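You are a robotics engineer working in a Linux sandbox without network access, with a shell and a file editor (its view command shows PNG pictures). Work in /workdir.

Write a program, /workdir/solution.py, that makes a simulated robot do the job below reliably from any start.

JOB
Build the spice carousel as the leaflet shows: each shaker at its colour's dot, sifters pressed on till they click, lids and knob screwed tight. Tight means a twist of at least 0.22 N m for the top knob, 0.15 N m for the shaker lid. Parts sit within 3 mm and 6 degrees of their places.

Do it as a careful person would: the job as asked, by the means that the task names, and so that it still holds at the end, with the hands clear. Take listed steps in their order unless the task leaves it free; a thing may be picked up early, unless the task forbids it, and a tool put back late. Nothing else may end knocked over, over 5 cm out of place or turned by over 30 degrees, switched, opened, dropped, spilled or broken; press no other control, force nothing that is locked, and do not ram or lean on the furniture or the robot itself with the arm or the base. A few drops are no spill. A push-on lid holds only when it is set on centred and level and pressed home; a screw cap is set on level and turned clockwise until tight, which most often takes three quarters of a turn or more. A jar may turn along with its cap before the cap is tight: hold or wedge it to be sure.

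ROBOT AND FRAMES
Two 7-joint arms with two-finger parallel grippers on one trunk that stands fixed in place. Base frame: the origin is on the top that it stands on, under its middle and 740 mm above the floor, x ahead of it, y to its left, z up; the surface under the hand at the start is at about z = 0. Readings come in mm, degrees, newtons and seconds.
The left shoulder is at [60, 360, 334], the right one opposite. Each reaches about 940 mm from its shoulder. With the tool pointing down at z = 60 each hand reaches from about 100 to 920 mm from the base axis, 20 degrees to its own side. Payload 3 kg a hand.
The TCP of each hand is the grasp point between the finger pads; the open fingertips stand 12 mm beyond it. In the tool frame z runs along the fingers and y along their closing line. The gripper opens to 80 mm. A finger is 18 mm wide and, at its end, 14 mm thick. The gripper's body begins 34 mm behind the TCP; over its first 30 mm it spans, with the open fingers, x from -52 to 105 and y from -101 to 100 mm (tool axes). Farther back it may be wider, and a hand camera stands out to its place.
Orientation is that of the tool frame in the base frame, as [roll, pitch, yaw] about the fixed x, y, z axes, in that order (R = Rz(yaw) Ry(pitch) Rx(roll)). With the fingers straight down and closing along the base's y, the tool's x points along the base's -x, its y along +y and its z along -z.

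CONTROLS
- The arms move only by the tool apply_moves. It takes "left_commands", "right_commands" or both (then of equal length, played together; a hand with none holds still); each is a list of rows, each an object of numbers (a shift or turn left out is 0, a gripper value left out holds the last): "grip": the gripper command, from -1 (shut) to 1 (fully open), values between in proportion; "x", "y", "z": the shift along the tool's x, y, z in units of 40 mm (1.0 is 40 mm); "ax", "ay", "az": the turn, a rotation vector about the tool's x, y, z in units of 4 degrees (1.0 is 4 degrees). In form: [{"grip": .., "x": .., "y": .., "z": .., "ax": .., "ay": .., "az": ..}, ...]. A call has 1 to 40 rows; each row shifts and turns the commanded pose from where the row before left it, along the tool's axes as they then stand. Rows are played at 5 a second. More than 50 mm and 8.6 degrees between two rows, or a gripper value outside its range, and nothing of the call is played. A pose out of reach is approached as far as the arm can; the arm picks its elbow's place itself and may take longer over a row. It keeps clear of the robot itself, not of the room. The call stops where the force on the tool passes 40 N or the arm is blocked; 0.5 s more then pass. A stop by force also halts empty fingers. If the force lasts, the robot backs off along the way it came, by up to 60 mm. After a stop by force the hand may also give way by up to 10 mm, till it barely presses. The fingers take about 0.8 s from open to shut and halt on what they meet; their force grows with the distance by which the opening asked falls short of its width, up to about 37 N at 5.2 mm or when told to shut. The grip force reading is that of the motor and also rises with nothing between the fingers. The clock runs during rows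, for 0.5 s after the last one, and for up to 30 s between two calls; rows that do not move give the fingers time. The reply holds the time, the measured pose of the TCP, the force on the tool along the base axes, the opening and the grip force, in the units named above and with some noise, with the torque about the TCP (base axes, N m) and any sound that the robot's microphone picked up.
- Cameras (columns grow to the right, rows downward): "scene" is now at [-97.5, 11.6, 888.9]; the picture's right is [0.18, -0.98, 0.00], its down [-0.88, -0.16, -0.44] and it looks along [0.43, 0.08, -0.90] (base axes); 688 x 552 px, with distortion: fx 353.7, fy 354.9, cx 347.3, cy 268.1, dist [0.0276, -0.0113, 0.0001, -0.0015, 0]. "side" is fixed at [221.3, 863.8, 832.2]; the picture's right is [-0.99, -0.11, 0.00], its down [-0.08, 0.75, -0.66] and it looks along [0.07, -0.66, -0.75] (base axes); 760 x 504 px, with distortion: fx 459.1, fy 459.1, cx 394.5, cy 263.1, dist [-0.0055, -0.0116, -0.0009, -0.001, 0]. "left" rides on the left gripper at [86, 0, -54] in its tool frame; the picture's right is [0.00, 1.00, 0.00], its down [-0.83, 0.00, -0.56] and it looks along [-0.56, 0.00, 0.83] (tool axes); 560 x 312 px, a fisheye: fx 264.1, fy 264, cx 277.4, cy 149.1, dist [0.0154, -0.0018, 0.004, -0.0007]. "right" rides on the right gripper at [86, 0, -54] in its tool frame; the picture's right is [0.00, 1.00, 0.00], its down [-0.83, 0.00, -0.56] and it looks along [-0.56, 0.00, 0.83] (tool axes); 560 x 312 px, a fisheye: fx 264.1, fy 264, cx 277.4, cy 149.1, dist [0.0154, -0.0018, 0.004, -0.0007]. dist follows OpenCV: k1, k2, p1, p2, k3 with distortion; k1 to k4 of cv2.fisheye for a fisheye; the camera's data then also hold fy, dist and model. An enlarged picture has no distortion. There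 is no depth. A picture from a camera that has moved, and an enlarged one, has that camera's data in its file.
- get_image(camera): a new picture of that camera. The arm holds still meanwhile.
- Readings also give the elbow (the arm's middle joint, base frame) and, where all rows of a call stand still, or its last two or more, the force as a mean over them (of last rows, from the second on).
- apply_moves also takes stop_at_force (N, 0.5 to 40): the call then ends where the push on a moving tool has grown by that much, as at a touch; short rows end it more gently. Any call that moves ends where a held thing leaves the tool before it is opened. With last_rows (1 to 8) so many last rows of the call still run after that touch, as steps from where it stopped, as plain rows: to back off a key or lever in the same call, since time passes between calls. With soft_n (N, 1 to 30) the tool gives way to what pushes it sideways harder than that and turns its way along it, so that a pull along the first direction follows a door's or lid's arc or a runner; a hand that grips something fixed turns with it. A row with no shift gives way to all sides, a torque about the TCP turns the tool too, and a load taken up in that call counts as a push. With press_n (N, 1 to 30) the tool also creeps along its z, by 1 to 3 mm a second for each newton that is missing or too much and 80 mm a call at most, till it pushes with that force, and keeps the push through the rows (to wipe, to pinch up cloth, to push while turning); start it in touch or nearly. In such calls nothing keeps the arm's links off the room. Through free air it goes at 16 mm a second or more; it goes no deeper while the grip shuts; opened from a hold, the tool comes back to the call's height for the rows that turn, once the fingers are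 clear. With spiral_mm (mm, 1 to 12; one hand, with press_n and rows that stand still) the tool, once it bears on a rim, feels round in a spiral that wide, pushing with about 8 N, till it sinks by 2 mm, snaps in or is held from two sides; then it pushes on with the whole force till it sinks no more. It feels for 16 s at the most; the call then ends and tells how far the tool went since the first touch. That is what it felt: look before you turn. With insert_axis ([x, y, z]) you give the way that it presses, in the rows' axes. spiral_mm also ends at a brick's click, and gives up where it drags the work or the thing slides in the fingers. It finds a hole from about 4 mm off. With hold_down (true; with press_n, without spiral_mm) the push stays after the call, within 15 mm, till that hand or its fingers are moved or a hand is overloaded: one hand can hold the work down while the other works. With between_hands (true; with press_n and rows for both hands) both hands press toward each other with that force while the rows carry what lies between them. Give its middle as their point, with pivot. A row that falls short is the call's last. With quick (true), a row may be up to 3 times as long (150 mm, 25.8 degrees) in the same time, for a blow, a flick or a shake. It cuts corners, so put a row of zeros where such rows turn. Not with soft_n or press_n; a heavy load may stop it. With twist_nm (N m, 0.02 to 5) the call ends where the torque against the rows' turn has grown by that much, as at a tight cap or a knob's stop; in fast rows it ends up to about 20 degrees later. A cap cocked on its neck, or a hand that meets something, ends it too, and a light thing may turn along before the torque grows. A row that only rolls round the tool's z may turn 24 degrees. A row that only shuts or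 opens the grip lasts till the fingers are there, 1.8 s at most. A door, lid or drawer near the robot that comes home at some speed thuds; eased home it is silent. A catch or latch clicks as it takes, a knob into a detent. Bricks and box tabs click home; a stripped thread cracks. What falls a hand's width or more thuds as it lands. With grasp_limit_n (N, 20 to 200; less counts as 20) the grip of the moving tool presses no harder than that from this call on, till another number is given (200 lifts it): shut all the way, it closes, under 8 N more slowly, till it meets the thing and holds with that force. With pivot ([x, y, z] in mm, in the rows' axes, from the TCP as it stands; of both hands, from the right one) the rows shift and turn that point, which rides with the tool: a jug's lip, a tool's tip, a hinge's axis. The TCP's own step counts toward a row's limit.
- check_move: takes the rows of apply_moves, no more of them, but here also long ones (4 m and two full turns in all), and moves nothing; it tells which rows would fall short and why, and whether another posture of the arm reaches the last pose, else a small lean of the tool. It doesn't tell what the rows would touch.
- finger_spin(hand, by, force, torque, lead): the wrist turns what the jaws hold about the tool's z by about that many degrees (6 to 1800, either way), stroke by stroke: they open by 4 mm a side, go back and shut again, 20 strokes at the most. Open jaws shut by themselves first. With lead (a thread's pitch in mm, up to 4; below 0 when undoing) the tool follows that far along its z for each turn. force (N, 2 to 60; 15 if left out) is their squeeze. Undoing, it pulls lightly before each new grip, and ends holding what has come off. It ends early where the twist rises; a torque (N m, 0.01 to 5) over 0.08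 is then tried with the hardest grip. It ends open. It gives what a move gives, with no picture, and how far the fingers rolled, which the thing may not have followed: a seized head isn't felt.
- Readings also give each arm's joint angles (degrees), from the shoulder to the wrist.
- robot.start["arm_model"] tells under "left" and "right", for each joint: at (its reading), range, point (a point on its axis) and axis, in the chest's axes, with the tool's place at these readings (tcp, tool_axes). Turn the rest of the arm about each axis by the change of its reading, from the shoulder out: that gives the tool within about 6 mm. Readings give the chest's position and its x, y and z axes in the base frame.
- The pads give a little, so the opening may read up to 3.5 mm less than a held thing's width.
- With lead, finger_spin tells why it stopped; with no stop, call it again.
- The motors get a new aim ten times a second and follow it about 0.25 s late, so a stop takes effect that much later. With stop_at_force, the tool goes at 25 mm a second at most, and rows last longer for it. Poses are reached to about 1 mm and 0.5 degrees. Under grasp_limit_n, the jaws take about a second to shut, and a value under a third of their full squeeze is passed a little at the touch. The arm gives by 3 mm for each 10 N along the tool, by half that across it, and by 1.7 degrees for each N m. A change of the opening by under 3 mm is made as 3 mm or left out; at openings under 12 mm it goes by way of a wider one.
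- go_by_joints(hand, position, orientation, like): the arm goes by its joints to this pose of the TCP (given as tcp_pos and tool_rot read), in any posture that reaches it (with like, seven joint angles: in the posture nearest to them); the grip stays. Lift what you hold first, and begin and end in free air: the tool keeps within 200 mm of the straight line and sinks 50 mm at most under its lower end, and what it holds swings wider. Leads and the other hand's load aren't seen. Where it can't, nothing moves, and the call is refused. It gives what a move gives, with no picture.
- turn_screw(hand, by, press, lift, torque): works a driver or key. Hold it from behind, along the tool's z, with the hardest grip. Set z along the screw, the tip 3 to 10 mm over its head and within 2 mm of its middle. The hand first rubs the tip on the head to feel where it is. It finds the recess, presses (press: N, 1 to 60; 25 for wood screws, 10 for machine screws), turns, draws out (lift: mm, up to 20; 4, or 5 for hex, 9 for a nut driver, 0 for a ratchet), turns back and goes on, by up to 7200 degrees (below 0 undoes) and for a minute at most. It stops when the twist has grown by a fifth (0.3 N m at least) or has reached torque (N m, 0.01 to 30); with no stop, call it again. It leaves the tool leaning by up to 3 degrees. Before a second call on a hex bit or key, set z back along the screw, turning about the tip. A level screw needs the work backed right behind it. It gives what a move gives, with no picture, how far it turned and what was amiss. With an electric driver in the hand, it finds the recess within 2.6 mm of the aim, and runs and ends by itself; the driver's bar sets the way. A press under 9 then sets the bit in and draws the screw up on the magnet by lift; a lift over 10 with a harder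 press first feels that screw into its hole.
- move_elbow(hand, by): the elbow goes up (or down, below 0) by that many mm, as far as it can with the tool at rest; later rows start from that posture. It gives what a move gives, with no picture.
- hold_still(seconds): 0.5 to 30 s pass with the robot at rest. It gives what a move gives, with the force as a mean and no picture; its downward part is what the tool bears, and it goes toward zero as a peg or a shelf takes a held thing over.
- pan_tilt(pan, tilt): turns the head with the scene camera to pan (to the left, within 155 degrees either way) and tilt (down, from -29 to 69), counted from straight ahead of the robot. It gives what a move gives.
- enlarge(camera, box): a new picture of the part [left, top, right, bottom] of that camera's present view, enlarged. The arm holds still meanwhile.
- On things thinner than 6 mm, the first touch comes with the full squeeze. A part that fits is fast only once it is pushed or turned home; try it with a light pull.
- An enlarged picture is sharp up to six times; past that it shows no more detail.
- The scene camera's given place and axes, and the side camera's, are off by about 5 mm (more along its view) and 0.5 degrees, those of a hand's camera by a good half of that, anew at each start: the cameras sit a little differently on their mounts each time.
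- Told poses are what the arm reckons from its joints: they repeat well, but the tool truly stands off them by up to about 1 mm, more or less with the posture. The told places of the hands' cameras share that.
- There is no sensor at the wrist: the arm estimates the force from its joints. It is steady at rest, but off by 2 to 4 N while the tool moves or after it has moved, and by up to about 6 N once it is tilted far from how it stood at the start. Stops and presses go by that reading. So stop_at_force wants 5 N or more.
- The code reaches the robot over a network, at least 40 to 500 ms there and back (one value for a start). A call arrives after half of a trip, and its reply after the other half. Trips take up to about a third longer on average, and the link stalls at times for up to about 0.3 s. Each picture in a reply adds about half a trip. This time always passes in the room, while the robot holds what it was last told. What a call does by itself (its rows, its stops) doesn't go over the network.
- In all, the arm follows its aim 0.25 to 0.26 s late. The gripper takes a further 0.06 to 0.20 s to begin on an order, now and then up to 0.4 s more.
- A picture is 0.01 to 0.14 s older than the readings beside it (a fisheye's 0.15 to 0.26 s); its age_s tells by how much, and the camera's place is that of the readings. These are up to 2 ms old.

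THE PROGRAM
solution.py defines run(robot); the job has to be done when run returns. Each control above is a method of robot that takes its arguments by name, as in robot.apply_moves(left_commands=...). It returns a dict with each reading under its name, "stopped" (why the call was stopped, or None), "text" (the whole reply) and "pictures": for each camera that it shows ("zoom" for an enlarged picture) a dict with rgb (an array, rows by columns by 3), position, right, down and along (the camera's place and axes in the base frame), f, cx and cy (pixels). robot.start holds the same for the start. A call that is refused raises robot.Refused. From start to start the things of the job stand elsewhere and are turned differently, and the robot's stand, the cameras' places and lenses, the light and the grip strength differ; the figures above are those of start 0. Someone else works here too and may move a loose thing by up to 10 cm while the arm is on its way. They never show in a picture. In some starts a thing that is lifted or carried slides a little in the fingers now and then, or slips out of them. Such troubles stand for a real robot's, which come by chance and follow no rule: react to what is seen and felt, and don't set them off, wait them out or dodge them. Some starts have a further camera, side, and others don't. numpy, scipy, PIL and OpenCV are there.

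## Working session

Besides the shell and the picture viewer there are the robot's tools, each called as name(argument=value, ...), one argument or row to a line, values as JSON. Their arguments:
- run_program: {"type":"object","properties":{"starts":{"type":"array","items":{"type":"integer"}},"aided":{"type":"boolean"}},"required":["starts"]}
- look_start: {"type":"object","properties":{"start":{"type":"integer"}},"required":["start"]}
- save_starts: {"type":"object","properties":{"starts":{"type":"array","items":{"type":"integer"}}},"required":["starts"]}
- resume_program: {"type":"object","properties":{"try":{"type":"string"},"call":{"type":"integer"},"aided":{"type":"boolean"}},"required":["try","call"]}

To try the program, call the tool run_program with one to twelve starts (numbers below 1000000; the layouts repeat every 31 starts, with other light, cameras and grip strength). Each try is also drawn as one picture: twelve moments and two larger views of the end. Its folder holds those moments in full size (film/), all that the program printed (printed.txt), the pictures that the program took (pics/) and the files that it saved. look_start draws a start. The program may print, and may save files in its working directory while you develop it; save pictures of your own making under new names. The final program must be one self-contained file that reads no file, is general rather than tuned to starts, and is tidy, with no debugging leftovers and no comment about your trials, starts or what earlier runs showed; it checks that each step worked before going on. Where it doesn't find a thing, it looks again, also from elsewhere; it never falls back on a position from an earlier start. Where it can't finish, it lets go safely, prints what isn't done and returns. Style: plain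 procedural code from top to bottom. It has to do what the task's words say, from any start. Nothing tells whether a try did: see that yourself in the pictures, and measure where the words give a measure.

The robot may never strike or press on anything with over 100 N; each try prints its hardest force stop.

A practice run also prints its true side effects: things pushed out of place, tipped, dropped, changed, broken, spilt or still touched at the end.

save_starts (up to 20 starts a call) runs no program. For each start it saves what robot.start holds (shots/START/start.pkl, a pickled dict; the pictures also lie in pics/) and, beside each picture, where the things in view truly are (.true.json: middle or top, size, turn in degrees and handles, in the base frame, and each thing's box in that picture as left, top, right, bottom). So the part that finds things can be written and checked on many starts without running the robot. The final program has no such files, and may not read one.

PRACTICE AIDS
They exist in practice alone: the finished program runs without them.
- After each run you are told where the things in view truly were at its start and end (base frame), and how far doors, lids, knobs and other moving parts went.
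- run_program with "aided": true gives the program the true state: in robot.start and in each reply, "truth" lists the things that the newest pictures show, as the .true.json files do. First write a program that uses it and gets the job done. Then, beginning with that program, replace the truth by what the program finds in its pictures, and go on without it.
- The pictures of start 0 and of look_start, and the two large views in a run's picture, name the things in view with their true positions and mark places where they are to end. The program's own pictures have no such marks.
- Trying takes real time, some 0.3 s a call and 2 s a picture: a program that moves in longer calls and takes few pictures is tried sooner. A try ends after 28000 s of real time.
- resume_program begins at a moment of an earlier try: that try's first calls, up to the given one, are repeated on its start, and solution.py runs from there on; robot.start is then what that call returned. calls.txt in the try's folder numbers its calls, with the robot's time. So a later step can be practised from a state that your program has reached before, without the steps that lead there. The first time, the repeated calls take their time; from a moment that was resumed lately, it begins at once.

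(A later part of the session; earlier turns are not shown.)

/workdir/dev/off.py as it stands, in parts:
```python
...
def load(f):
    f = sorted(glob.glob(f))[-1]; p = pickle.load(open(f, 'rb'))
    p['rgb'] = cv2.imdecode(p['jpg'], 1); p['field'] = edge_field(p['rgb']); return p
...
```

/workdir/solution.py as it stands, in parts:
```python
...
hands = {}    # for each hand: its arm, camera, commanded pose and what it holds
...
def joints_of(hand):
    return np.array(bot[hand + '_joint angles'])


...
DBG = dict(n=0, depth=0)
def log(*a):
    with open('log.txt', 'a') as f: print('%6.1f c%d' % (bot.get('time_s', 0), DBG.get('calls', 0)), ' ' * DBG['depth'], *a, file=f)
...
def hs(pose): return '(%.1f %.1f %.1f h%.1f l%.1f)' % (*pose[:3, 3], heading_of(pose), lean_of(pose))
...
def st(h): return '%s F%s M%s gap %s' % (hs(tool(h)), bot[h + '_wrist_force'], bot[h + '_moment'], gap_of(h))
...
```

View /workdir/runs/026_start13/film.png

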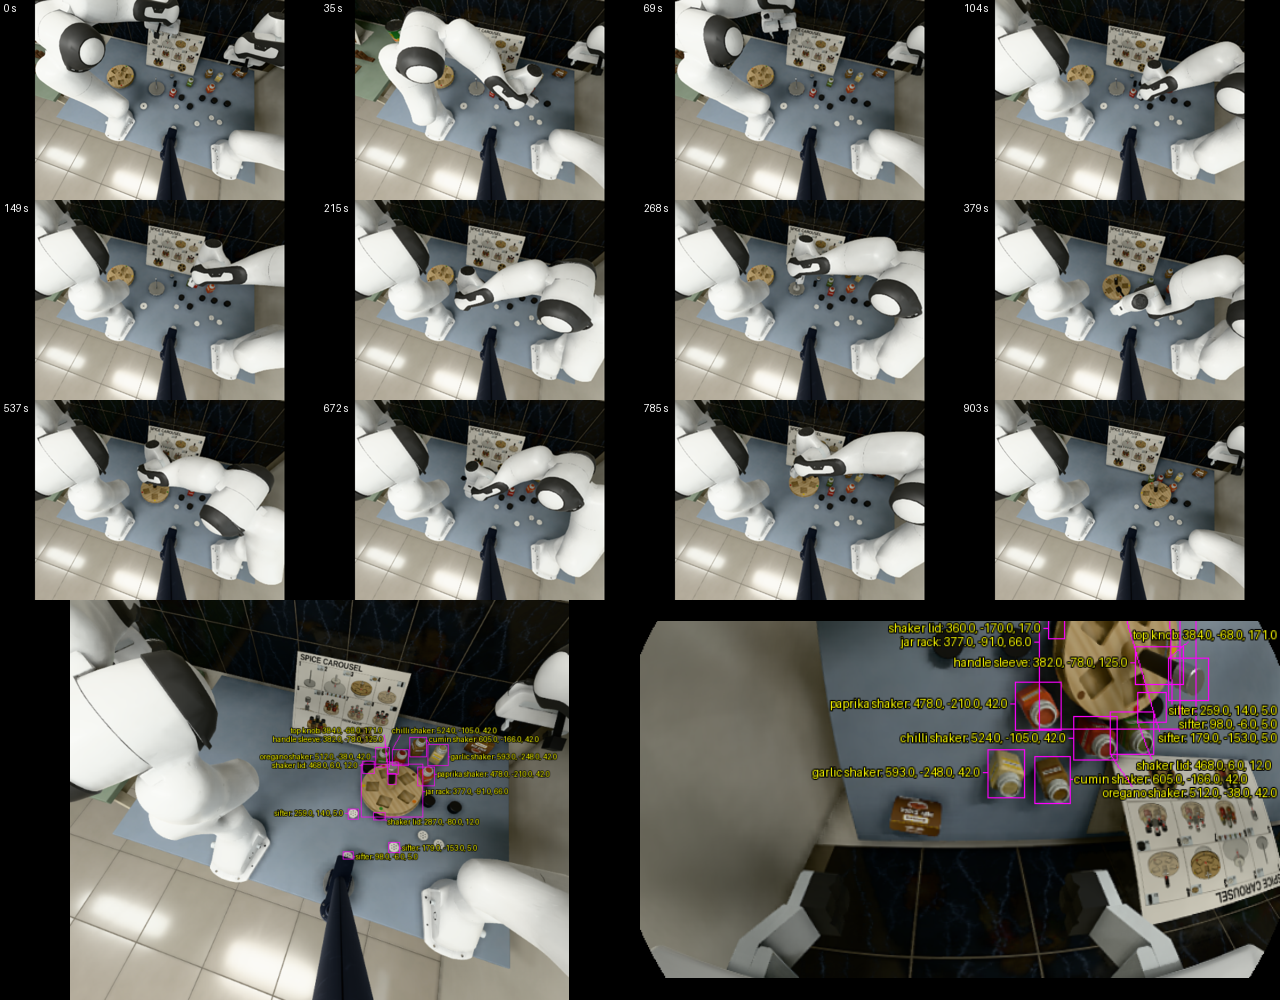

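```bash
cd /workdir && grep -an "=========== knob" runs/026_start13/log.txt | head -3; awk '/=========== knob/{c++} c>=1' runs/026_start13/log.txt | grep -av "twist ->" | cut -c1-230 | head -50; awk '/=========== knob/{c++} c>=1' runs/026_start13/log.txt | grep -a "twist ->" | cut -c1-120 | awk 'NR<14 || NR%12==0' | head -40
```

```text
117: 345.7 c234  fit_next =========== knob
294: 715.5 c471  fit_next =========== knob
347: 773.8 c503  fit_next =========== knob
 345.7 c234  fit_next =========== knob
 352.4 c237   take_in -> e071 shaker(401,-62) shaker(478,-36) lid(341,-3) lid(392,-141) lid(303,-71) sifter(259,14) knob(500,59) | 16 loose
 352.4 c237   plan_carry -> knob [500.4  59.4   0.4] None
 352.4 c237   plan_carry -> knob [500.4  59.4   0.4] ('right', '(500.4 59.4 16.2 h-40.0 l-25.0)', '(200.0 100.0 0.0 y0.0 t0.0)')
 352.4 c237   take right knob
 366.9 c243    locate -> e072 knob (499.2 59.7 -0.2 y0.0 t0.0) was (500.4 59.4 0.4 y0.0 t0.0) w 0.72
 371.3 c247    fit_in_hand -> e073 knob reach 3 shift [-0.4 -0.4  0.5] turn [-0.   0.3 -0. ] w 0.83
 373.1 c248   take -> (478.4 77.4 79.9 h-39.9 l-25.1) F[-0.5, 0.0, -1.1] M[0.04, -0.2, -0.05] gap 33.8
 373.1 c248   put_down right [200. 100.]
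 380.2 c254    fit_in_hand -> e074 knob reach 2 shift [-0.2  0.2  0.1] turn [ 0.  -0.2 -0. ] w 0.77
 384.2 c256      . row 4 (right hand): touch  (199.4 99.8 15.7 h50.1 l-25.1) F [0.2, -1.1, 0.8] M [-0.06, 0.1, 0.26] gap 33.8
 394.6 c264   take_in -> e075 lid(340,-2) lid(288,-78) sifter(258,15) sifter(97,-6) sifter(179,-151) knob(200,99) | 16 loose
 394.6 c264   plan_carry -> knob [199.5  99.5  -0.2] ('right', '(199.5 99.5 16.0 h250.0 l-0.0)', '(361.0 204.5 145.3 y-0.0 t0.0)')
 394.6 c264   take right knob
 399.3 c267    locate -> e076 knob (199.9 100.1 -0.6 y0.0 t0.0) was (199.5 99.5 -0.2 y0.0 t0.0) w 0.65
 403.6 c271    fit_in_hand -> e077 knob reach 3 shift [ 0.1 -0.5  0.1] turn [ 0.   0.3 -0. ] w 0.73
 405.5 c272   take -> (199.2 99.5 85.9 h250.3 l-0.1) F[0.1, 1.0, -1.9] M[-0.05, 0.02, -0.1] gap 33.5
 405.5 c272   bring right
 413.3 c276    locate -> e078 rack (359.6 204.3 22.1 y0.0 t0.0) was (361.8 204.5 23.3 y-0.0 t0.0) w 0.83
 413.3 c277    locate -> e079 sleeve (359.7 204.7 84.9 y0.0 t0.0) was (358.7 204.3 85.3 y0.0 t0.0) w 0.75
 413.3 c278    fit_in_hand -> e080 knob reach 2 shift [0.  0.3 0. ] turn [-0. -0. -0.] w 0.65
 415.7 c280    fit_in_hand -> e081 knob reach 2 shift [-0.  0. -0.] turn [-0. -0. -0.] w 0.64
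 418.9 c282      . row 4 (right hand): touch  (359.8 204.9 168.0 h80.5 l-0.2) F [-0.4, 0.0, 1.1] M [0.06, -0.12, 0.09] gap 33.5
 418.9 c282    lower_onto -> True over 7.3 (359.8 204.9 168.0 h80.5 l-0.2) F[-0.4, 0.0, 1.1] M[0.06, -0.12, 0.09] gap 33.5
 418.9 c282   bring -> stroke 240 over 7.3 off [ 0.3 -0.3] (359.8 204.9 168.0 h80.5 l-0.2) F[-0.4, 0.0, 1.1] M[0.06, -0.12, 0.09] gap 33.5 J [  59.   27.    4.  107.   -2.   46. -197.]
 426.3 c284   tighten -> False angle 0 limit 0.40 (359.1 204.6 167.1 h200.3 l-0.2) F[2.5, 3.5, 0.2] M[-0.03, -0.05, 0.0] gap 33.5
 444.4 c290   tighten -> False angle 0 limit 0.36 (361.6 203.0 165.6 h200.5 l-0.2) F[3.5, 2.9, -0.6] M[0.0, 0.11, 0.07] gap 33.8
 462.8 c296   tighten -> False angle 0 limit 0.42 (354.3 206.1 165.9 h200.7 l-0.2) F[-6.5, -4.5, 6.0] M[-0.04, 0.02, 0.07] gap 34.1
 481.1 c302   tighten -> False angle 0 limit 0.38 (367.2 200.5 163.8 h200.4 l-0.2) F[5.8, -4.3, 2.8] M[0.06, 0.08, 0.18] gap 33.8
 499.7 c308   tighten -> False angle 0 limit 0.43 (360.0 207.5 165.4 h201.1 l-0.9) F[1.8, 7.1, 6.5] M[-0.37, -0.14, 0.09] gap 0.0
 518.4 c314   tighten -> False angle 0 limit 0.48 (350.0 211.5 168.8 h200.7 l-0.5) F[-7.2, -2.5, 11.3] M[-0.08, 0.02, 0.08] gap 33.8
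 536.9 c320   tighten -> False angle 0 limit 0.46 (359.1 210.0 162.0 h200.5 l-0.3) F[4.8, 1.3, -0.8] M[0.0, 0.01, 0.07] gap 0.0
 555.0 c326   tighten -> False angle 0 limit 0.45 (363.4 201.3 153.4 h200.6 l0.4) F[4.6, 1.6, -0.4] M[0.01, -0.11, -0.08] gap 0.0
 581.3 c337   tighten -> False angle 15 limit 0.41 (364.0 194.8 147.3 h200.5 l0.6) F[1.0, -9.0, 5.1] M[-0.28, 0.02, 0.07] gap 27.6
 662.6 c422   tighten -> False angle 240 limit 0.41 (372.9 188.3 102.0 h200.8 l0.3) F[16.9, -0.4, 27.0] M[-0.17, 0.89, 0.23] gap 0.0
 705.8 c463   tighten -> True angle 240 limit 0.41 (364.4 209.2 64.5 h-22.5 l0.9) F[5.4, 7.0, 7.7] M[-0.72, 0.04, 0.69] gap 0.0
 705.8 c463   screw_down -> True (364.4 209.2 64.5 h-22.5 l0.9) F[5.4, 7.0, 7.7] M[-0.72, 0.04, 0.69] gap 0.0
 709.5 c465   !! fit_next Setback('the right hand has not got where it should')
 709.5 c465  recover 
 711.8 c467  find_carousel 
 715.5 c470   locate -> e082 rack (336.9 210.8 22.8 y18.7 t0.0) was (359.6 204.3 23.3 y0.0 t0.0) w 0.11
 715.5 c471   locate -> e083 rack (418.5 169.2 21.9 y-38.3 t0.0) was (359.6 204.3 23.3 y0.0 t0.0) w 0.67
 715.5 c471   spice_of -> cumin [0.54, 0.4, 0.15]
 715.5 c471   spice_of -> chilli [0.92, 0.25, 0.16]
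 715.5 c471   spice_of -> garlic [1.15, 1.15, 0.25]
 715.5 c471   spice_of -> oregano [0.36, 0.79, 0.38]
 715.5 c471   spice_of -> paprika [1.1, 0.71, 0.18]
 715.5 c471   read_dots -> {'cumin': 0, 'chilli': 1, 'garlic': 2, 'oregano': 3, 'paprika': 4}
 715.5 c471  fit_next =========== knob
 715.5 c471   plan_carry -> knob [418.9 169.4 152.9] ('right', '(418.9 169.4 168.9 h231.7 l-0.0)', '(418.9 169.4 144.9 y-38.3 t0.0)')
 426.3 c284   twist -> -0.06 lag -0.2 Fz 0.2 (359.1 204.6 167.1 h200.3 l-0.2)
 444.4 c290   twist -> -0.02 lag -0.2 Fz -0.6 (361.6 203.0 165.6 h200.5 l-0.2)
 462.8 c296   twist -> 0.15 lag 0.4 Fz 6.0 (354.3 206.1 165.9 h200.7 l-0.2)
 481.1 c302   twist -> 0.00 lag -0.3 Fz 2.8 (367.2 200.5 163.8 h200.4 l-0.2)
 499.7 c308   twist -> 0.13 lag 0.3 Fz 6.5 (360.0 207.5 165.4 h201.1 l-0.9)
 518.4 c314   twist -> 0.13 lag 0.3 Fz 11.3 (350.0 211.5 168.8 h200.7 l-0.5)
 536.9 c320   twist -> 0.07 lag 0.1 Fz -0.8 (359.1 210.0 162.0 h200.5 l-0.3)
 555.0 c326   twist -> -0.07 lag -0.1 Fz -0.4 (363.4 201.3 153.4 h200.6 l0.4)
 577.1 c332   twist -> -0.08 lag -0.4 Fz -2.2 (365.0 196.6 148.5 h215.6 l-0.0)
 577.9 c333   twist -> -0.11 lag -0.5 Fz -0.5 (364.9 196.6 148.4 h212.5 l0.3)
 578.7 c334   twist -> -0.07 lag -0.4 Fz -1.2 (365.1 196.5 148.3 h209.6 l0.3)
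 579.6 c335   twist -> -0.05 lag -0.3 Fz 1.1 (364.7 196.1 148.1 h206.7 l0.2)
 580.4 c336   twist -> -0.03 lag -0.3 Fz 3.3 (364.1 196.2 148.0 h203.7 l0.3)
 601.9 c352   twist -> 0.05 lag 0.2 Fz 8.8 (357.7 204.8 132.3 h51.1 l0.1)
 612.1 c364   twist -> -0.06 lag -0.1 Fz 4.2 (356.8 206.9 118.9 h14.8 l-0.1)
 623.0 c376   twist -> 0.03 lag 0.2 Fz 5.0 (357.7 210.3 106.9 h-20.9 l-0.2)
 633.4 c388   twist -> -0.01 lag -0.0 Fz 7.5 (363.3 211.6 97.2 h-57.1 l-0.8)
 643.6 c400   twist -> 0.13 lag 0.3 Fz 16.6 (371.3 207.7 98.2 h267.2 l-0.7)
 653.9 c412   twist -> 0.06 lag -0.0 Fz 21.4 (373.5 197.8 99.8 h230.9 l-0.9)
 676.5 c429   twist -> -0.19 lag 0.0 Fz 7.3 (358.9 206.2 96.4 h74.8 l-0.1)
 686.9 c441   twist -> -0.02 lag 0.3 Fz 1.7 (357.7 207.4 81.3 h39.1 l0.1)
 697.3 c453   twist -> 0.24 lag 0.6 Fz -0.4 (361.5 207.6 68.2 h3.4 l1.5)
```

```bash
cd /workdir && awk '$1>1385 && $1<1500' runs/026_start2/log.txt | cut -c1-220 | head -60; awk '$1>600 && $1<700' runs/026_start2/log.txt | cut -c1-220 | head -40
```

```text
1387.8 c775    fit_in_hand -> e182 sifter reach 2 shift [-0.1  0.1 -0.1] turn [ 0.  -0.1  0. ] w 0.75
1387.8 c775    lower_onto -> True over 3.6 (327.6 81.9 122.7 h-38.9 l12.1) F[-1.5, -2.2, 0.2] M[0.12, -0.18, -0.01] gap 35.0
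1387.8 c775   bring -> stroke 0 over 3.6 off [-0.3 -0.1] (327.6 81.9 122.7 h-38.9 l12.1) F[-1.5, -2.2, 0.2] M[0.12, -0.18, -0.01] gap 35.0 J [  46.    2.    0.  151.    2.   39. -175.]
1402.3 c787     .  ['heard: snap'] (323.4 85.1 128.0 h-38.9 l11.8) F [-3.7, 2.9, 17.6] M [-0.04, -0.35, 0.05] gap 0.0
1405.1 c789   press_sifter -> True
1405.1 c790   locate -> e183 sifter (327.0 81.7 104.4 y1.1 t0.0) was (327.7 82.2 104.6 y1.1 t0.0) w 0.78
1405.1 c790  fit_next =========== sifter
1412.1 c793   take_in -> e184 lid(302,-125) lid(305,-293) sifter(360,-198) sifter(171,-169) | 8 loose
1412.1 c793   plan_carry -> sifter [ 170.9 -168.6   -0. ] ('left', '(170.9 -168.6 15.8 h100.0 l20.0)', '(280.8 144.3 104.8 y72.1 t0.0)')
1412.1 c793   take left sifter
1421.2 c798    locate -> e185 sifter (171.1 -170.3 -1.1 y0.0 t0.0) was (170.9 -168.6 -0.0 y0.0 t0.0) w 0.75
1426.5 c802    fit_in_hand -> e186 sifter reach 3 shift [-0.3 -0.2  1.2] turn [0.  0.2 0. ] w 0.67
1428.8 c803   take -> (167.5 -148.3 82.4 h100.0 l20.0) F[-0.3, -0.2, 0.9] M[-0.06, -0.35, -0.25] gap 34.8
1428.8 c803   bring left
1435.8 c807    locate -> e187 rack (260.6 86.9 22.6 y10.5 t0.0) was (260.8 80.4 23.3 y1.0 t0.0) w 0.11
1435.8 c807    !! bring Setback('the carousel is not where it was')
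1435.8 c807  recover 
1435.8 c807   put_down left [ 220. -200.]
1444.7 c812    fit_in_hand -> e188 sifter reach 2 shift [ 0.3 -0.1 -0. ] turn [ 0.  -3.5  0. ] w 0.21
1444.7 c812    fit_in_hand -> e189 sifter reach 12 shift [-1.9  0.   0.1] turn [  0.  -12.7   0. ] w 0.42
1449.7 c814      . row 4 (left hand): touch  (219.9 -202.4 15.3 h89.9 l7.3) F [-0.5, 0.9, 1.0] M [-0.12, -0.12, 0.11] gap 34.6
1452.9 c816  find_carousel 
1452.9 c816   !! travel Setback('no clear way for the left hand')
1452.9 c816  recover 
1455.8 c818  find_carousel 
1472.5 c826   locate -> e190 rack (258.6 105.6 23.2 y-12.0 t0.0) was (260.8 80.4 23.3 y1.0 t0.0) w 0.11
1472.5 c827   locate -> e191 rack (251.4 117.5 23.8 y-6.2 t0.0) was (260.8 80.4 23.3 y1.0 t0.0) w 0.24
1478.0 c830   locate -> e192 rack (268.8 53.3 24.0 y13.5 t0.0) was (260.8 80.4 23.3 y1.0 t0.0) w 0.10
1478.0 c831   locate -> e193 rack (252.0 117.2 23.6 y-8.1 t0.0) was (260.8 80.4 23.3 y1.0 t0.0) w 0.23
1484.4 c834   locate -> e194 rack (260.9 68.8 23.6 y22.9 t0.0) was (260.8 80.4 23.3 y1.0 t0.0) w 0.05
1484.4 c835   locate -> e195 rack (250.9 118.4 23.8 y-5.4 t0.0) was (260.8 80.4 23.3 y1.0 t0.0) w 0.33
1492.3 c838   locate -> e196 rack (261.5 104.2 22.8 y-17.6 t0.0) was (260.8 80.4 23.3 y1.0 t0.0) w 0.11
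1492.3 c839   locate -> e197 rack (250.3 119.6 23.9 y-5.8 t0.0) was (260.8 80.4 23.3 y1.0 t0.0) w 0.28
1492.3 c839   !! find_carousel Setback('the carousel cannot be made out')
1492.3 c839  recover 
1492.3 c839  find_carousel 
1499.0 c842   locate -> e198 rack (255.6 105.8 22.2 y-9.2 t0.0) was (260.8 80.4 23.3 y1.0 t0.0) w 0.11
1499.0 c843   locate -> e199 rack (251.6 117.4 23.9 y-5.9 t0.0) was (260.8 80.4 23.3 y1.0 t0.0) w 0.23
 604.9 c343  take_in -> e084 foot(261,80) shaker(402,180) shaker(430,4) lid(301,280) lid(302,-125) sleeve(399,269) knob(402,321) | 21 loose
 604.9 c343  fit_next =========== ring
 613.2 c348   take_in -> e085 rack(269,582) ring(205,362) lid(300,281) sleeve(398,270) | 20 loose
 613.2 c348   plan_carry -> ring [205.1 362.1   0.5] ('right', '(205.1 362.1 16.5 h0.0 l31.0)', '(260.6 79.9 14.3 y0.0 t0.0)')
 613.2 c348   take right ring
 613.2 c348    !! travel Setback('no clear way for the right hand')
 613.2 c348  recover 
 613.2 c348  find_carousel 
 623.4 c353   locate -> e086 foot (260.6 79.9 0.9 y0.0 t0.0) was (260.6 79.9 0.0 y0.0 t0.0) w 0.73
 623.4 c353  fit_next =========== ring
 630.5 c358   take_in -> e087 rack(269,582) ring(205,362) lid(300,281) sleeve(398,269) | 20 loose
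 630.5 c358   plan_carry -> ring [204.9 361.9   0.4] ('left', '(210.0 361.9 16.3 h180.0 l-50.0)', '(260.6 79.9 14.3 y0.0 t0.0)')
 630.5 c358   take left ring
 645.3 c364    locate -> e088 ring (205.4 362.1 0.8 y0.0 t0.0) was (204.9 361.9 0.4 y0.0 t0.0) w 0.82
 650.5 c368    fit_in_hand -> e089 ring reach 3 shift [ 0.6  0.  -0.1] turn [-0.  -3.9  0. ] w 0.73
 652.9 c369   take -> (259.5 362.4 64.2 h179.9 l-50.0) F[-2.4, -1.5, -0.6] M[-0.12, -0.32, -0.34] gap 50.4
 652.9 c369   bring left
 656.4 c371    swing_to odd (266.1 79.9 212.9 h179.9 l-50.0) [ 19.   1.  20. 139.  28.  84.  24.]
 657.8 c373    locate -> e090 foot (260.3 80.7 0.6 y0.0 t0.0) was (260.6 79.9 0.0 y0.0 t0.0) w 0.25
 657.8 c373    !! bring Setback('the carousel is not where it was')
 657.8 c373  recover 
 657.8 c373   put_down left [460. 660.]
 666.3 c378    fit_in_hand -> e091 ring reach 2 shift [-0.2  0.  -0.1] turn [-0.  -1.1  0. ] w 0.70
 673.8 c382  find_carousel 
 684.4 c389   locate -> e092 foot (260.4 80.1 0.8 y0.0 t0.0) was (260.6 79.9 0.0 y0.0 t0.0) w 0.72
 684.4 c389  fit_next =========== ring
 688.6 c392   take_in -> e093 shaker(481,-124) shaker(396,-120) shaker(474,-259) shaker(430,5) lid(581,-239) lid(580,-61) sifter(599,-141) sifter(359,-199) | 20 loose
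 694.4 c395   take_in -> e094 shaker(481,-124) shaker(397,-121) shaker(474,-259) shaker(430,4) lid(581,-239) lid(580,-61) sifter(600,-141) sifter(360,-200) | 20 loose
```

```bash
cd /workdir && for s in 0 2 3; do echo "== $s"; awk '/=========== knob/{c++} /=========== shaker/{exit} c>=1' runs/026_start$s/log.txt | grep -a "bring ->\|tighten" | cut -c1-200; done; sed -n '283,304p' runs/026_start13/calls.txt | cut -c1-260; python3 - <<'EOF'
import pickle
s=pickle.load(open('/workdir/shots/13/start.pkl','rb'))
print(s['arm_model']['right']['range'])
EOF
```

```text
== 0
 635.2 c409   bring -> stroke 240 over 6.9 off [-0.6 -0.1] (319.5 140.8 168.4 h250.6 l-0.2) F[1.8, 0.8, 2.3] M[-0.04, 0.11, -0.18] gap 34.0 J [ 37. -18.   3. 167.   2.  31. 109.]
 643.1 c411   tighten -> False angle 0 limit 0.36 (319.6 141.0 167.6 h10.5 l-0.3) F[2.3, 1.4, 4.9] M[-0.14, -0.13, -0.21] gap 34.0
 661.0 c417   tighten -> False angle 0 limit 0.31 (319.6 141.2 166.6 h10.3 l-0.2) F[-0.6, 5.3, 2.7] M[0.01, -0.08, -0.09] gap 33.4
 679.0 c423   tighten -> False angle 0 limit 0.29 (320.0 141.1 165.4 h10.2 l-0.2) F[1.0, -3.7, 4.3] M[0.05, -0.07, -0.16] gap 33.8
 697.0 c429   tighten -> False angle 0 limit 0.31 (319.6 141.0 164.1 h10.4 l-0.1) F[0.3, 0.3, 1.7] M[-0.11, -0.03, -0.08] gap 34.0
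 714.8 c435   tighten -> False angle 0 limit 0.34 (319.9 141.0 163.4 h10.6 l0.3) F[-0.7, 5.4, 6.7] M[0.03, -0.06, -0.01] gap 33.4
 733.2 c441   tighten -> False angle 0 limit 0.31 (319.9 141.2 163.2 h10.2 l-0.2) F[0.3, -3.5, 4.0] M[0.26, -0.2, -0.12] gap 33.8
 750.6 c447   tighten -> False angle 0 limit 0.31 (319.3 141.0 162.9 h10.2 l-0.4) F[-1.2, 1.2, 5.1] M[0.16, 0.02, -0.13] gap 34.0
 768.1 c453   tighten -> False angle 0 limit 0.31 (319.9 141.2 161.7 h10.3 l-0.0) F[1.7, -3.4, 2.2] M[0.07, -0.05, -0.14] gap 33.4
 792.2 c464   tighten -> False angle 15 limit 0.29 (319.7 141.0 160.9 h10.9 l-0.5) F[-1.2, 5.4, 14.3] M[-0.13, -0.12, 0.06] gap 33.8
 807.6 c473   tighten -> True angle 240 limit 0.29 (319.4 140.6 160.1 h241.9 l-0.2) F[-2.2, 1.3, 8.2] M[-0.08, -0.17, 0.12] gap 34.0
== 2
 853.8 c494   bring -> stroke 240 over 7.5 off [ 0.1 -0.7] (260.7 80.3 168.2 h171.4 l-0.2) F[0.3, -1.4, 0.3] M[-0.2, -0.01, -0.03] gap 33.8 J [ 52. -17.   2. 166.   2.  32.  44.]
 862.0 c496   tighten -> False angle 0 limit 0.44 (260.6 80.8 167.6 h-68.7 l-0.2) F[0.8, -4.1, 2.6] M[-0.04, -0.2, 0.08] gap 33.8
 881.1 c502   tighten -> False angle 0 limit 0.39 (260.4 81.1 166.8 h-68.9 l-0.0) F[0.0, 1.4, 2.9] M[-0.19, -0.07, 0.02] gap 33.4
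 900.1 c508   tighten -> False angle 0 limit 0.38 (260.6 80.1 166.2 h-68.7 l-0.0) F[-1.4, 1.3, 0.3] M[-0.31, -0.22, 0.03] gap 33.8
 918.8 c514   tighten -> False angle 0 limit 0.39 (260.5 80.3 165.3 h-68.8 l0.0) F[0.2, -4.0, 3.4] M[0.03, -0.03, -0.14] gap 33.8
 937.6 c520   tighten -> False angle 0 limit 0.41 (260.3 81.0 164.2 h-68.4 l-0.1) F[0.2, -3.4, 3.4] M[-0.2, -0.13, 0.02] gap 33.4
 956.6 c526   tighten -> False angle 0 limit 0.43 (260.3 80.8 163.5 h-68.2 l-0.5) F[-2.5, 0.8, 3.9] M[-0.25, -0.17, -0.02] gap 33.8
 975.0 c532   tighten -> False angle 0 limit 0.41 (260.4 81.1 162.6 h-68.9 l-0.3) F[0.1, 0.9, 0.2] M[-0.25, -0.07, 0.02] gap 33.8
 993.9 c538   tighten -> False angle 0 limit 0.43 (260.3 80.3 161.4 h-68.7 l-0.4) F[-0.8, -2.7, 4.4] M[-0.1, -0.13, 0.14] gap 33.4
1016.8 c549   tighten -> False angle 15 limit 0.43 (260.5 80.4 159.9 h-68.4 l-0.5) F[-3.5, 4.9, 11.6] M[-0.18, -0.06, 0.21] gap 33.8
1036.2 c561   tighten -> True angle 240 limit 0.43 (261.6 79.6 160.5 h153.4 l0.0) F[1.2, 2.0, 9.5] M[-0.04, -0.27, 0.27] gap 33.6
== 3
 442.6 c342   bring -> stroke 240 over 7.7 off [0.2 0.2] (355.6 147.5 168.7 h218.3 l0.2) F[-1.0, 2.6, 0.5] M[-0.12, 0.01, 0.15] gap 34.0 J [ 37. -14.  -1. 162.  -1.  31.  75.]
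 449.9 c344   tighten -> False angle 0 limit 0.46 (355.8 147.5 167.8 h-21.6 l0.2) F[2.8, 4.9, 1.8] M[-0.02, -0.1, 0.07] gap 34.0
 467.6 c350   tighten -> False angle 0 limit 0.44 (355.8 147.5 167.1 h-22.1 l0.3) F[-0.4, 0.3, 4.3] M[-0.11, 0.01, -0.04] gap 33.3
 484.9 c356   tighten -> False angle 0 limit 0.45 (356.4 147.2 166.2 h-22.0 l0.3) F[-1.2, -0.9, 0.0] M[0.13, -0.03, 0.02] gap 33.8
 502.3 c362   tighten -> False angle 0 limit 0.45 (355.6 147.6 165.6 h-21.8 l0.3) F[-0.8, -0.9, 4.0] M[0.06, -0.03, 0.16] gap 33.8
 520.2 c368   tighten -> False angle 0 limit 0.46 (355.8 147.5 164.4 h-21.8 l-0.0) F[-0.4, 1.0, 2.0] M[-0.07, -0.06, 0.13] gap 33.3
 537.1 c374   tighten -> False angle 0 limit 0.47 (355.3 147.6 163.6 h-21.8 l0.3) F[3.4, 1.4, 3.5] M[0.02, 0.01, 0.14] gap 33.8
 554.5 c380   tighten -> False angle 0 limit 0.48 (356.1 147.4 162.8 h-21.9 l0.1) F[1.2, -1.6, 0.7] M[0.08, 0.11, 0.09] gap 33.8
 571.4 c386   tighten -> False angle 0 limit 0.47 (356.8 147.0 161.4 h-21.9 l0.4) F[-0.1, -0.6, 0.0] M[-0.11, -0.06, -0.01] gap 33.3
 592.2 c397   tighten -> False angle 15 limit 0.46 (356.6 147.3 160.2 h-21.3 l0.3) F[-4.4, 0.8, 12.0] M[0.15, -0.07, 0.25] gap 33.8
 607.8 c408   tighten -> True angle 240 limit 0.46 (355.9 147.4 160.1 h204.0 l0.3) F[-1.7, 1.0, 2.4] M[-0.02, 0.02, 0.56] gap 33.8
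283 419.7 s apply_moves
284 426.3 s apply_moves
285 427.8 s apply_moves
286 434.6 s apply_moves
287 435.7 s apply_moves
288 436.9 s apply_moves
289 437.8 s apply_moves
290 444.4 s apply_moves
291 445.9 s apply_moves
292 452.5 s apply_moves
293 453.6 s apply_moves
294 455.3 s apply_moves
295 456.1 s apply_moves
296 462.8 s apply_moves
297 464.7 s apply_moves
298 471.4 s apply_moves
299 472.4 s apply_moves
300 473.6 s apply_moves
301 474.5 s apply_moves
302 481.1 s apply_moves
303 483.3 s apply_moves
304 489.9 s apply_moves
[[-164.0, 164.0], [-99.0, 99.0], [-164.0, 164.0], [6.0, 174.0], [-164.0, 164.0], [-33.0, 179.0], [-209.0, 119.0]]
```

```bash
cd /workdir && dev/show 026_start2 187 191 195 197 90 188
```

```text
(no output)
```

View /workdir/v/a.png

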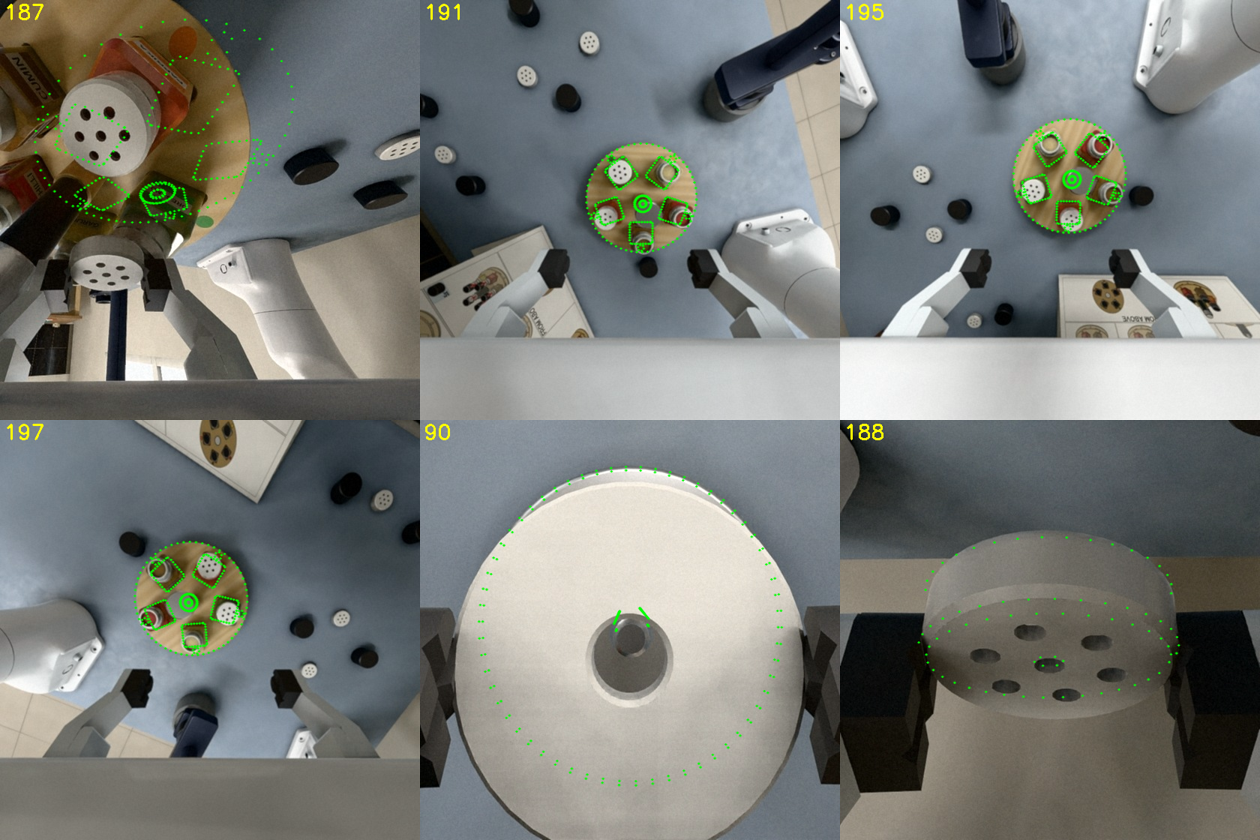

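```bash
cd /workdir && ls runs/026_start13/state_* && dev/mk 026_start13 234 && cat >> solution.py <<'EOF'

_move = move
def move(hand, poses, *a, **k):
    before = hands[hand]['aim']
    r = _move(hand, poses, *a, **k)
    if DBG.get('detail'):
        log('move', len(poses), 'from', hs(before), 'meant', hs(poses[-1]) if poses else '-', 'now', st(hand), 'J', joints_of(hand).round())
        DBG['detail'] += 1
        if DBG['detail'] > 32: raise SystemExit
    return r
_sd = screw_down
def screw_down(*a):
    DBG['detail'] = 1
    return _sd(*a)
EOF
```

```text
runs/026_start13/state_c0000.pkl
runs/026_start13/state_c0016.pkl
runs/026_start13/state_c0047.pkl
runs/026_start13/state_c0085.pkl
runs/026_start13/state_c0137.pkl
runs/026_start13/state_c0184.pkl
runs/026_start13/state_c0211.pkl
runs/026_start13/state_c0234.pkl
runs/026_start13/state_c0539.pkl
1947 lines
/workdir/runs/026_start13/state_c0234.pkl
```

resume_program(
  try="026_start13",
  call=234,
)

```text
start 13: the program ran to its end; ended at 520 s after 80 calls; force stops 0; side effects: spice knob is still touched; picture: runs/027_start13/film.png
truly, at the start (base frame, mm): carousel foot middle [360.0, 204.0, 79.0], turned 142.0 degrees; glide ring middle [191.0, 250.0, 5.0], turned -134.0 degrees; jar rack middle [379.0, 521.0, 31.0], turned -132.0 degrees; handle sleeve middle [434.0, 74.0, 30.0], turned -8.0 degrees; cumin shaker middle [605.0, -166.0, 42.0], turned -161.0 degrees; chilli shaker middle [347.0, 68.0, 42.0], turned -107.0 degrees; garlic shaker middle [593.0, -248.0, 42.0], turned 73.0 degrees; oregano shaker middle [477.0, -37.0, 42.0], turned -96.0 degrees; paprika shaker middle [470.0, -197.0, 42.0], turned -60.0 degrees; top knob middle [510.0, 119.0, 12.0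], turned -154.0 degrees; sifter middle [259.0, 14.0, 5.0], turned -48.0 degrees; shaker lid middle [340.0, -3.0, 12.0], turned -89.0 degrees; sifter middle [98.0, -6.0, 5.0], turned -108.0 degrees; shaker lid middle [288.0, -79.0, 12.0], turned -84.0 degrees; sifter middle [179.0, -153.0, 5.0], turned 131.0 degrees; shaker lid middle [382.0, -156.0, 12.0], turned -111.0 degrees
truly, at the end (base frame, mm): carousel foot middle [360.0, 204.0, 79.0], turned 141.0 degrees; glide ring middle [360.0, 204.0, 19.0], turned -131.0 degrees; jar rack middle [360.0, 203.0, 54.0], turned -127.0 degrees; handle sleeve middle [360.0, 204.0, 115.0], turned -177.0 degrees; cumin shaker middle [605.0, -166.0, 42.0], turned -161.0 degrees; chilli shaker middle [400.0, -61.0, 42.0], turned -88.0 degrees; garlic shaker middle [593.0, -248.0, 42.0], turned 73.0 degrees; oregano shaker middle [477.0, -37.0, 42.0], turned -96.0 degrees; paprika shaker middle [470.0, -197.0, 42.0], turned -60.0 degrees; top knob middle [360.0, 204.0, 159.0], turned 165.0 degrees; sifter middle [259.0, 14.0, 5.0], turned -48.0 degrees; shaker lid middle [340.0, -3.0, 12.0], turned -89.0 degrees; sifter middle [98.0, -6.0, 5.0], turned -108.0 degrees; shaker lid middle [288.0, -79.0, 12.0], turned -84.0 degrees; sifter middle [179.0, -153.0, 5.0], turned 131.0 degrees; shaker lid middle [382.0, -156.0, 12.0], turned -111.0 degrees
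```

```bash
cd /workdir && grep -a " move " runs/027_start13/log.txt | sed 's/ M\[[^]]*\]//' | cut -c1-230; ls runs/026_start13 | grep -v "^e[0-9]\|^state"; ls runs/026_start13/film runs/026_start13/pics | head -30; grep -a "stopped in\|stops so far" dev/*.py | head -3
```

```text
 423.4 c283   move 1 from (359.3 204.7 167.6 h80.1 l-0.1) meant (359.3 204.7 166.1 h80.1 l-0.1) now (359.3 204.8 167.6 h80.2 l-0.1) F[-3.1, -2.2, 4.0] gap 33.8 J [  58.   27.    4.  107.   -2.   46. -197.]
 430.1 c284   move 30 from (359.3 204.8 167.6 h80.2 l-0.1) meant (358.8 203.9 166.8 h200.2 l-0.1) now (359.5 204.5 166.5 h200.4 l-0.1) F[-0.8, 4.4, -0.6] gap 33.8 J [ 94.  32. -36. 106.  24.  50.  27.]
 431.5 c285   move 0 from (359.5 204.5 166.5 h200.4 l-0.1) meant - now (359.6 204.4 166.4 h200.4 l-0.1) F[-0.2, -0.2, -0.2] gap 46.8 J [ 94.  32. -36. 106.  24.  50.  27.]
 438.2 c286   move 30 from (359.5 204.5 166.5 h200.4 l-0.1) meant (359.4 203.9 166.5 h80.1 l-0.1) now (358.7 203.6 166.2 h79.9 l-0.2) F[-0.7, -0.3, -0.5] gap 46.8 J [  57.   27.    5.  107.   -3.   46. -196.]
 439.2 c287   move 1 from (358.7 203.6 166.2 h79.9 l-0.2) meant (359.3 204.7 166.5 h80.1 l-0.1) now (360.2 204.5 166.2 h80.2 l0.0) F[-0.4, -0.1, -0.6] gap 46.8 J [  57.   27.    6.  107.   -3.   47. -196.]
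 440.5 c288   move 0 from (360.2 204.5 166.2 h80.2 l0.0) meant - now (359.4 204.6 166.3 h80.2 l0.0) F[-1.2, -0.4, -0.3] gap 33.8 J [  57.   27.    6.  107.   -3.   47. -196.]
 441.3 c289   move 1 from (359.9 204.5 166.2 h80.2 l0.0) meant (359.9 204.5 164.7 h80.2 l0.0) now (359.4 204.6 166.3 h80.2 l0.0) F[-1.1, -1.0, 2.2] gap 33.8 J [  57.   27.    6.  107.   -3.   47. -196.]
 448.0 c290   move 30 from (359.4 204.6 166.3 h80.2 l0.0) meant (359.0 204.1 165.5 h200.2 l0.0) now (359.4 204.3 165.2 h200.0 l-0.1) F[1.8, 4.3, 0.7] gap 33.8 J [ 94.  32. -36. 106.  24.  50.  27.]
 449.4 c291   move 0 from (359.1 204.2 165.4 h200.1 l-0.0) meant - now (359.5 204.1 165.1 h199.8 l-0.1) F[-0.3, 0.2, 0.6] gap 46.8 J [ 94.  32. -36. 106.  24.  50.  27.]
 456.1 c292   move 30 from (359.5 204.1 165.1 h199.8 l-0.1) meant (359.1 204.1 165.1 h80.1 l-0.1) now (358.9 203.9 165.0 h80.8 l0.2) F[0.7, 0.3, -0.8] gap 46.8 J [  56.   27.    7.  107.   -4.   47. -196.]
 457.2 c293   move 1 from (358.9 203.9 165.0 h80.8 l0.2) meant (359.3 204.7 165.2 h80.1 l-0.1) now (359.6 204.8 164.5 h79.7 l-0.3) F[0.5, -0.4, -0.8] gap 46.8 J [  56.   27.    7.  107.   -4.   46. -196.]
 458.8 c294   move 0 from (359.6 204.8 164.5 h79.7 l-0.3) meant - now (359.5 204.8 164.6 h79.7 l-0.3) F[0.5, -0.5, -0.6] gap 33.5 J [  56.   27.    7.  107.   -4.   46. -196.]
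 459.6 c295   move 1 from (359.6 204.8 164.5 h79.7 l-0.3) meant (359.6 204.8 163.0 h79.7 l-0.3) now (359.5 204.8 164.6 h79.8 l-0.3) F[0.0, -1.3, 1.7] gap 33.5 J [  56.   27.    7.  107.   -4.   46. -196.]
 466.3 c296   move 30 from (359.5 204.8 164.6 h79.8 l-0.3) meant (358.7 204.1 163.8 h199.8 l-0.3) now (359.2 204.2 163.6 h199.5 l-0.3) F[0.8, 1.1, -0.3] gap 33.5 J [ 94.  33. -35. 106.  24.  50.  28.]
 467.3 c297   move 0 from (359.2 204.2 163.6 h199.5 l-0.3) meant - now (359.2 204.2 163.6 h199.5 l-0.3) F[1.2, 0.5, -0.5] gap 46.5 J [ 94.  33. -35. 106.  24.  50.  28.]
 474.1 c298   move 30 from (359.2 204.2 163.6 h199.5 l-0.3) meant (359.4 204.3 163.6 h80.1 l-0.3) now (359.0 203.2 163.4 h80.4 l-0.3) F[0.4, -0.4, -0.2] gap 46.5 J [  56.   27.    6.  107.   -3.   46. -196.]
 475.2 c299   move 1 from (359.0 203.2 163.4 h80.4 l-0.3) meant (359.3 204.7 163.6 h80.1 l-0.1) now (358.5 205.0 163.7 h79.8 l-0.1) F[-0.1, -0.4, 0.2] gap 46.5 J [  56.   27.    6.  107.   -3.   46. -196.]
 476.2 c300   move 0 from (358.5 205.0 163.7 h79.8 l-0.1) meant - now (359.6 204.7 163.7 h79.8 l-0.1) F[0.4, -0.3, 0.2] gap 33.8 J [  56.   27.    6.  107.   -3.   46. -196.]
 477.1 c301   move 1 from (359.6 204.7 163.7 h79.8 l-0.1) meant (359.6 204.7 162.2 h79.8 l-0.1) now (359.6 204.7 163.7 h79.8 l-0.1) F[-0.5, -1.3, 2.8] gap 33.8 J [  56.   27.    6.  107.   -3.   46. -196.]
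 483.7 c302   move 30 from (359.6 204.7 163.7 h79.8 l-0.1) meant (358.8 204.2 162.9 h199.8 l-0.1) now (358.9 204.0 162.7 h199.7 l-0.0) F[4.2, 3.4, -0.4] gap 33.8 J [ 94.  33. -35. 106.  24.  49.  27.]
 485.2 c303   move 0 from (358.8 204.1 162.8 h199.8 l-0.1) meant - now (358.9 204.0 162.6 h199.6 l-0.1) F[0.8, 0.3, -0.6] gap 46.8 J [ 94.  33. -35. 106.  24.  49.  27.]
 491.9 c304   move 30 from (358.8 204.1 162.7 h199.7 l-0.1) meant (359.5 204.7 162.7 h80.2 l-0.1) now (359.3 205.5 162.5 h80.7 l0.1) F[0.1, -0.2, -0.8] gap 46.8 J [  55.   28.    7.  106.   -4.   46. -196.]
 493.0 c305   move 1 from (359.3 205.5 162.5 h80.7 l0.1) meant (359.3 204.7 162.7 h80.1 l-0.1) now (359.6 204.8 162.6 h80.1 l0.1) F[0.2, -0.3, -0.9] gap 46.8 J [  55.   28.    7.  107.   -4.   46. -196.]
 494.5 c306   move 0 from (359.4 204.7 162.7 h80.1 l-0.0) meant - now (359.6 204.8 162.6 h80.1 l0.1) F[0.1, -0.3, -0.8] gap 33.8 J [  55.   28.    7.  107.   -4.   46. -196.]
 495.4 c307   move 1 from (359.5 204.8 162.6 h80.1 l0.0) meant (359.5 204.8 161.1 h80.1 l0.0) now (359.6 204.8 162.6 h80.1 l0.1) F[-0.3, -1.1, 1.6] gap 33.8 J [  55.   28.    7.  107.   -4.   46. -195.]
 502.1 c308   move 30 from (359.6 204.8 162.6 h80.1 l0.1) meant (358.7 204.2 161.8 h200.1 l0.1) now (359.3 203.9 161.5 h199.9 l0.2) F[3.8, 3.9, 0.5] gap 33.8 J [ 94.  32. -34. 106.  23.  49.  28.]
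 503.7 c309   move 0 from (358.9 204.1 161.7 h200.0 l0.1) meant - now (359.3 203.9 161.4 h199.9 l0.2) F[0.6, 0.5, 0.5] gap 46.8 J [ 93.  32. -34. 106.  23.  49.  28.]
 510.3 c310   move 30 from (359.0 204.0 161.6 h200.0 l0.2) meant (359.3 204.6 161.6 h80.2 l0.2) now (357.9 202.8 161.5 h80.5 l-0.0) F[0.5, 0.1, 0.7] gap 46.8 J [  54.   27.    9.  107.   -5.   46. -195.]
 511.4 c311   move 1 from (357.9 202.8 161.5 h80.5 l-0.0) meant (359.3 204.7 161.5 h80.1 l-0.1) now (359.3 205.0 161.5 h79.9 l-0.2) F[0.5, 0.0, 0.6] gap 46.8 J [  55.   28.    7.  107.   -4.   46. -196.]
 512.6 c312   move 0 from (359.3 204.8 161.5 h80.0 l-0.1) meant - now (359.7 204.9 161.5 h79.9 l-0.2) F[1.4, -0.1, 0.7] gap 33.5 J [  55.   28.    7.  107.   -4.   46. -196.]
 513.5 c313   move 1 from (359.4 204.8 161.5 h80.0 l-0.2) meant (359.4 204.8 160.0 h80.0 l-0.2) now (359.7 204.9 161.5 h79.9 l-0.2) F[0.2, -1.8, 4.8] gap 33.5 J [  55.   28.    7.  107.   -4.   46. -196.]
 520.2 c314   move 30 from (359.7 204.9 161.5 h79.9 l-0.2) meant (358.6 204.2 160.7 h199.9 l-0.2) now (358.5 203.7 160.4 h199.6 l-0.3) F[-0.9, 0.5, 3.4] gap 33.5 J [ 93.  32. -34. 106.  23.  49.  28.]
calls.txt
film
film.png
log.txt
pics
printed.txt
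solution.py
runs/026_start13/film:
00_0s.png
01_35s.png
02_69s.png
03_104s.png
04_149s.png
05_215s.png
06_268s.png
07_379s.png
08_537s.png
09_672s.png
10_785s.png
11_903s.png

runs/026_start13/pics:
000_left.json
000_left.png
000_right.json
000_right.png
000_scene.json
000_scene.png
000_side.json
000_side.png
010_zoom.json
010_zoom.png
011_zoom.json
011_zoom.png
012_zoom.json
012_zoom.png
013_zoom.json
dev/debug.py:    std = ('time_s', 'left_', 'right_', 'chest', 'head', 'left joints', 'right joints', 'stopped in', 'stops so far')
dev/explib.py:    std = ('time_s', 'left_', 'right_', 'chest', 'head', 'left joints', 'right joints', 'stopped in')
```

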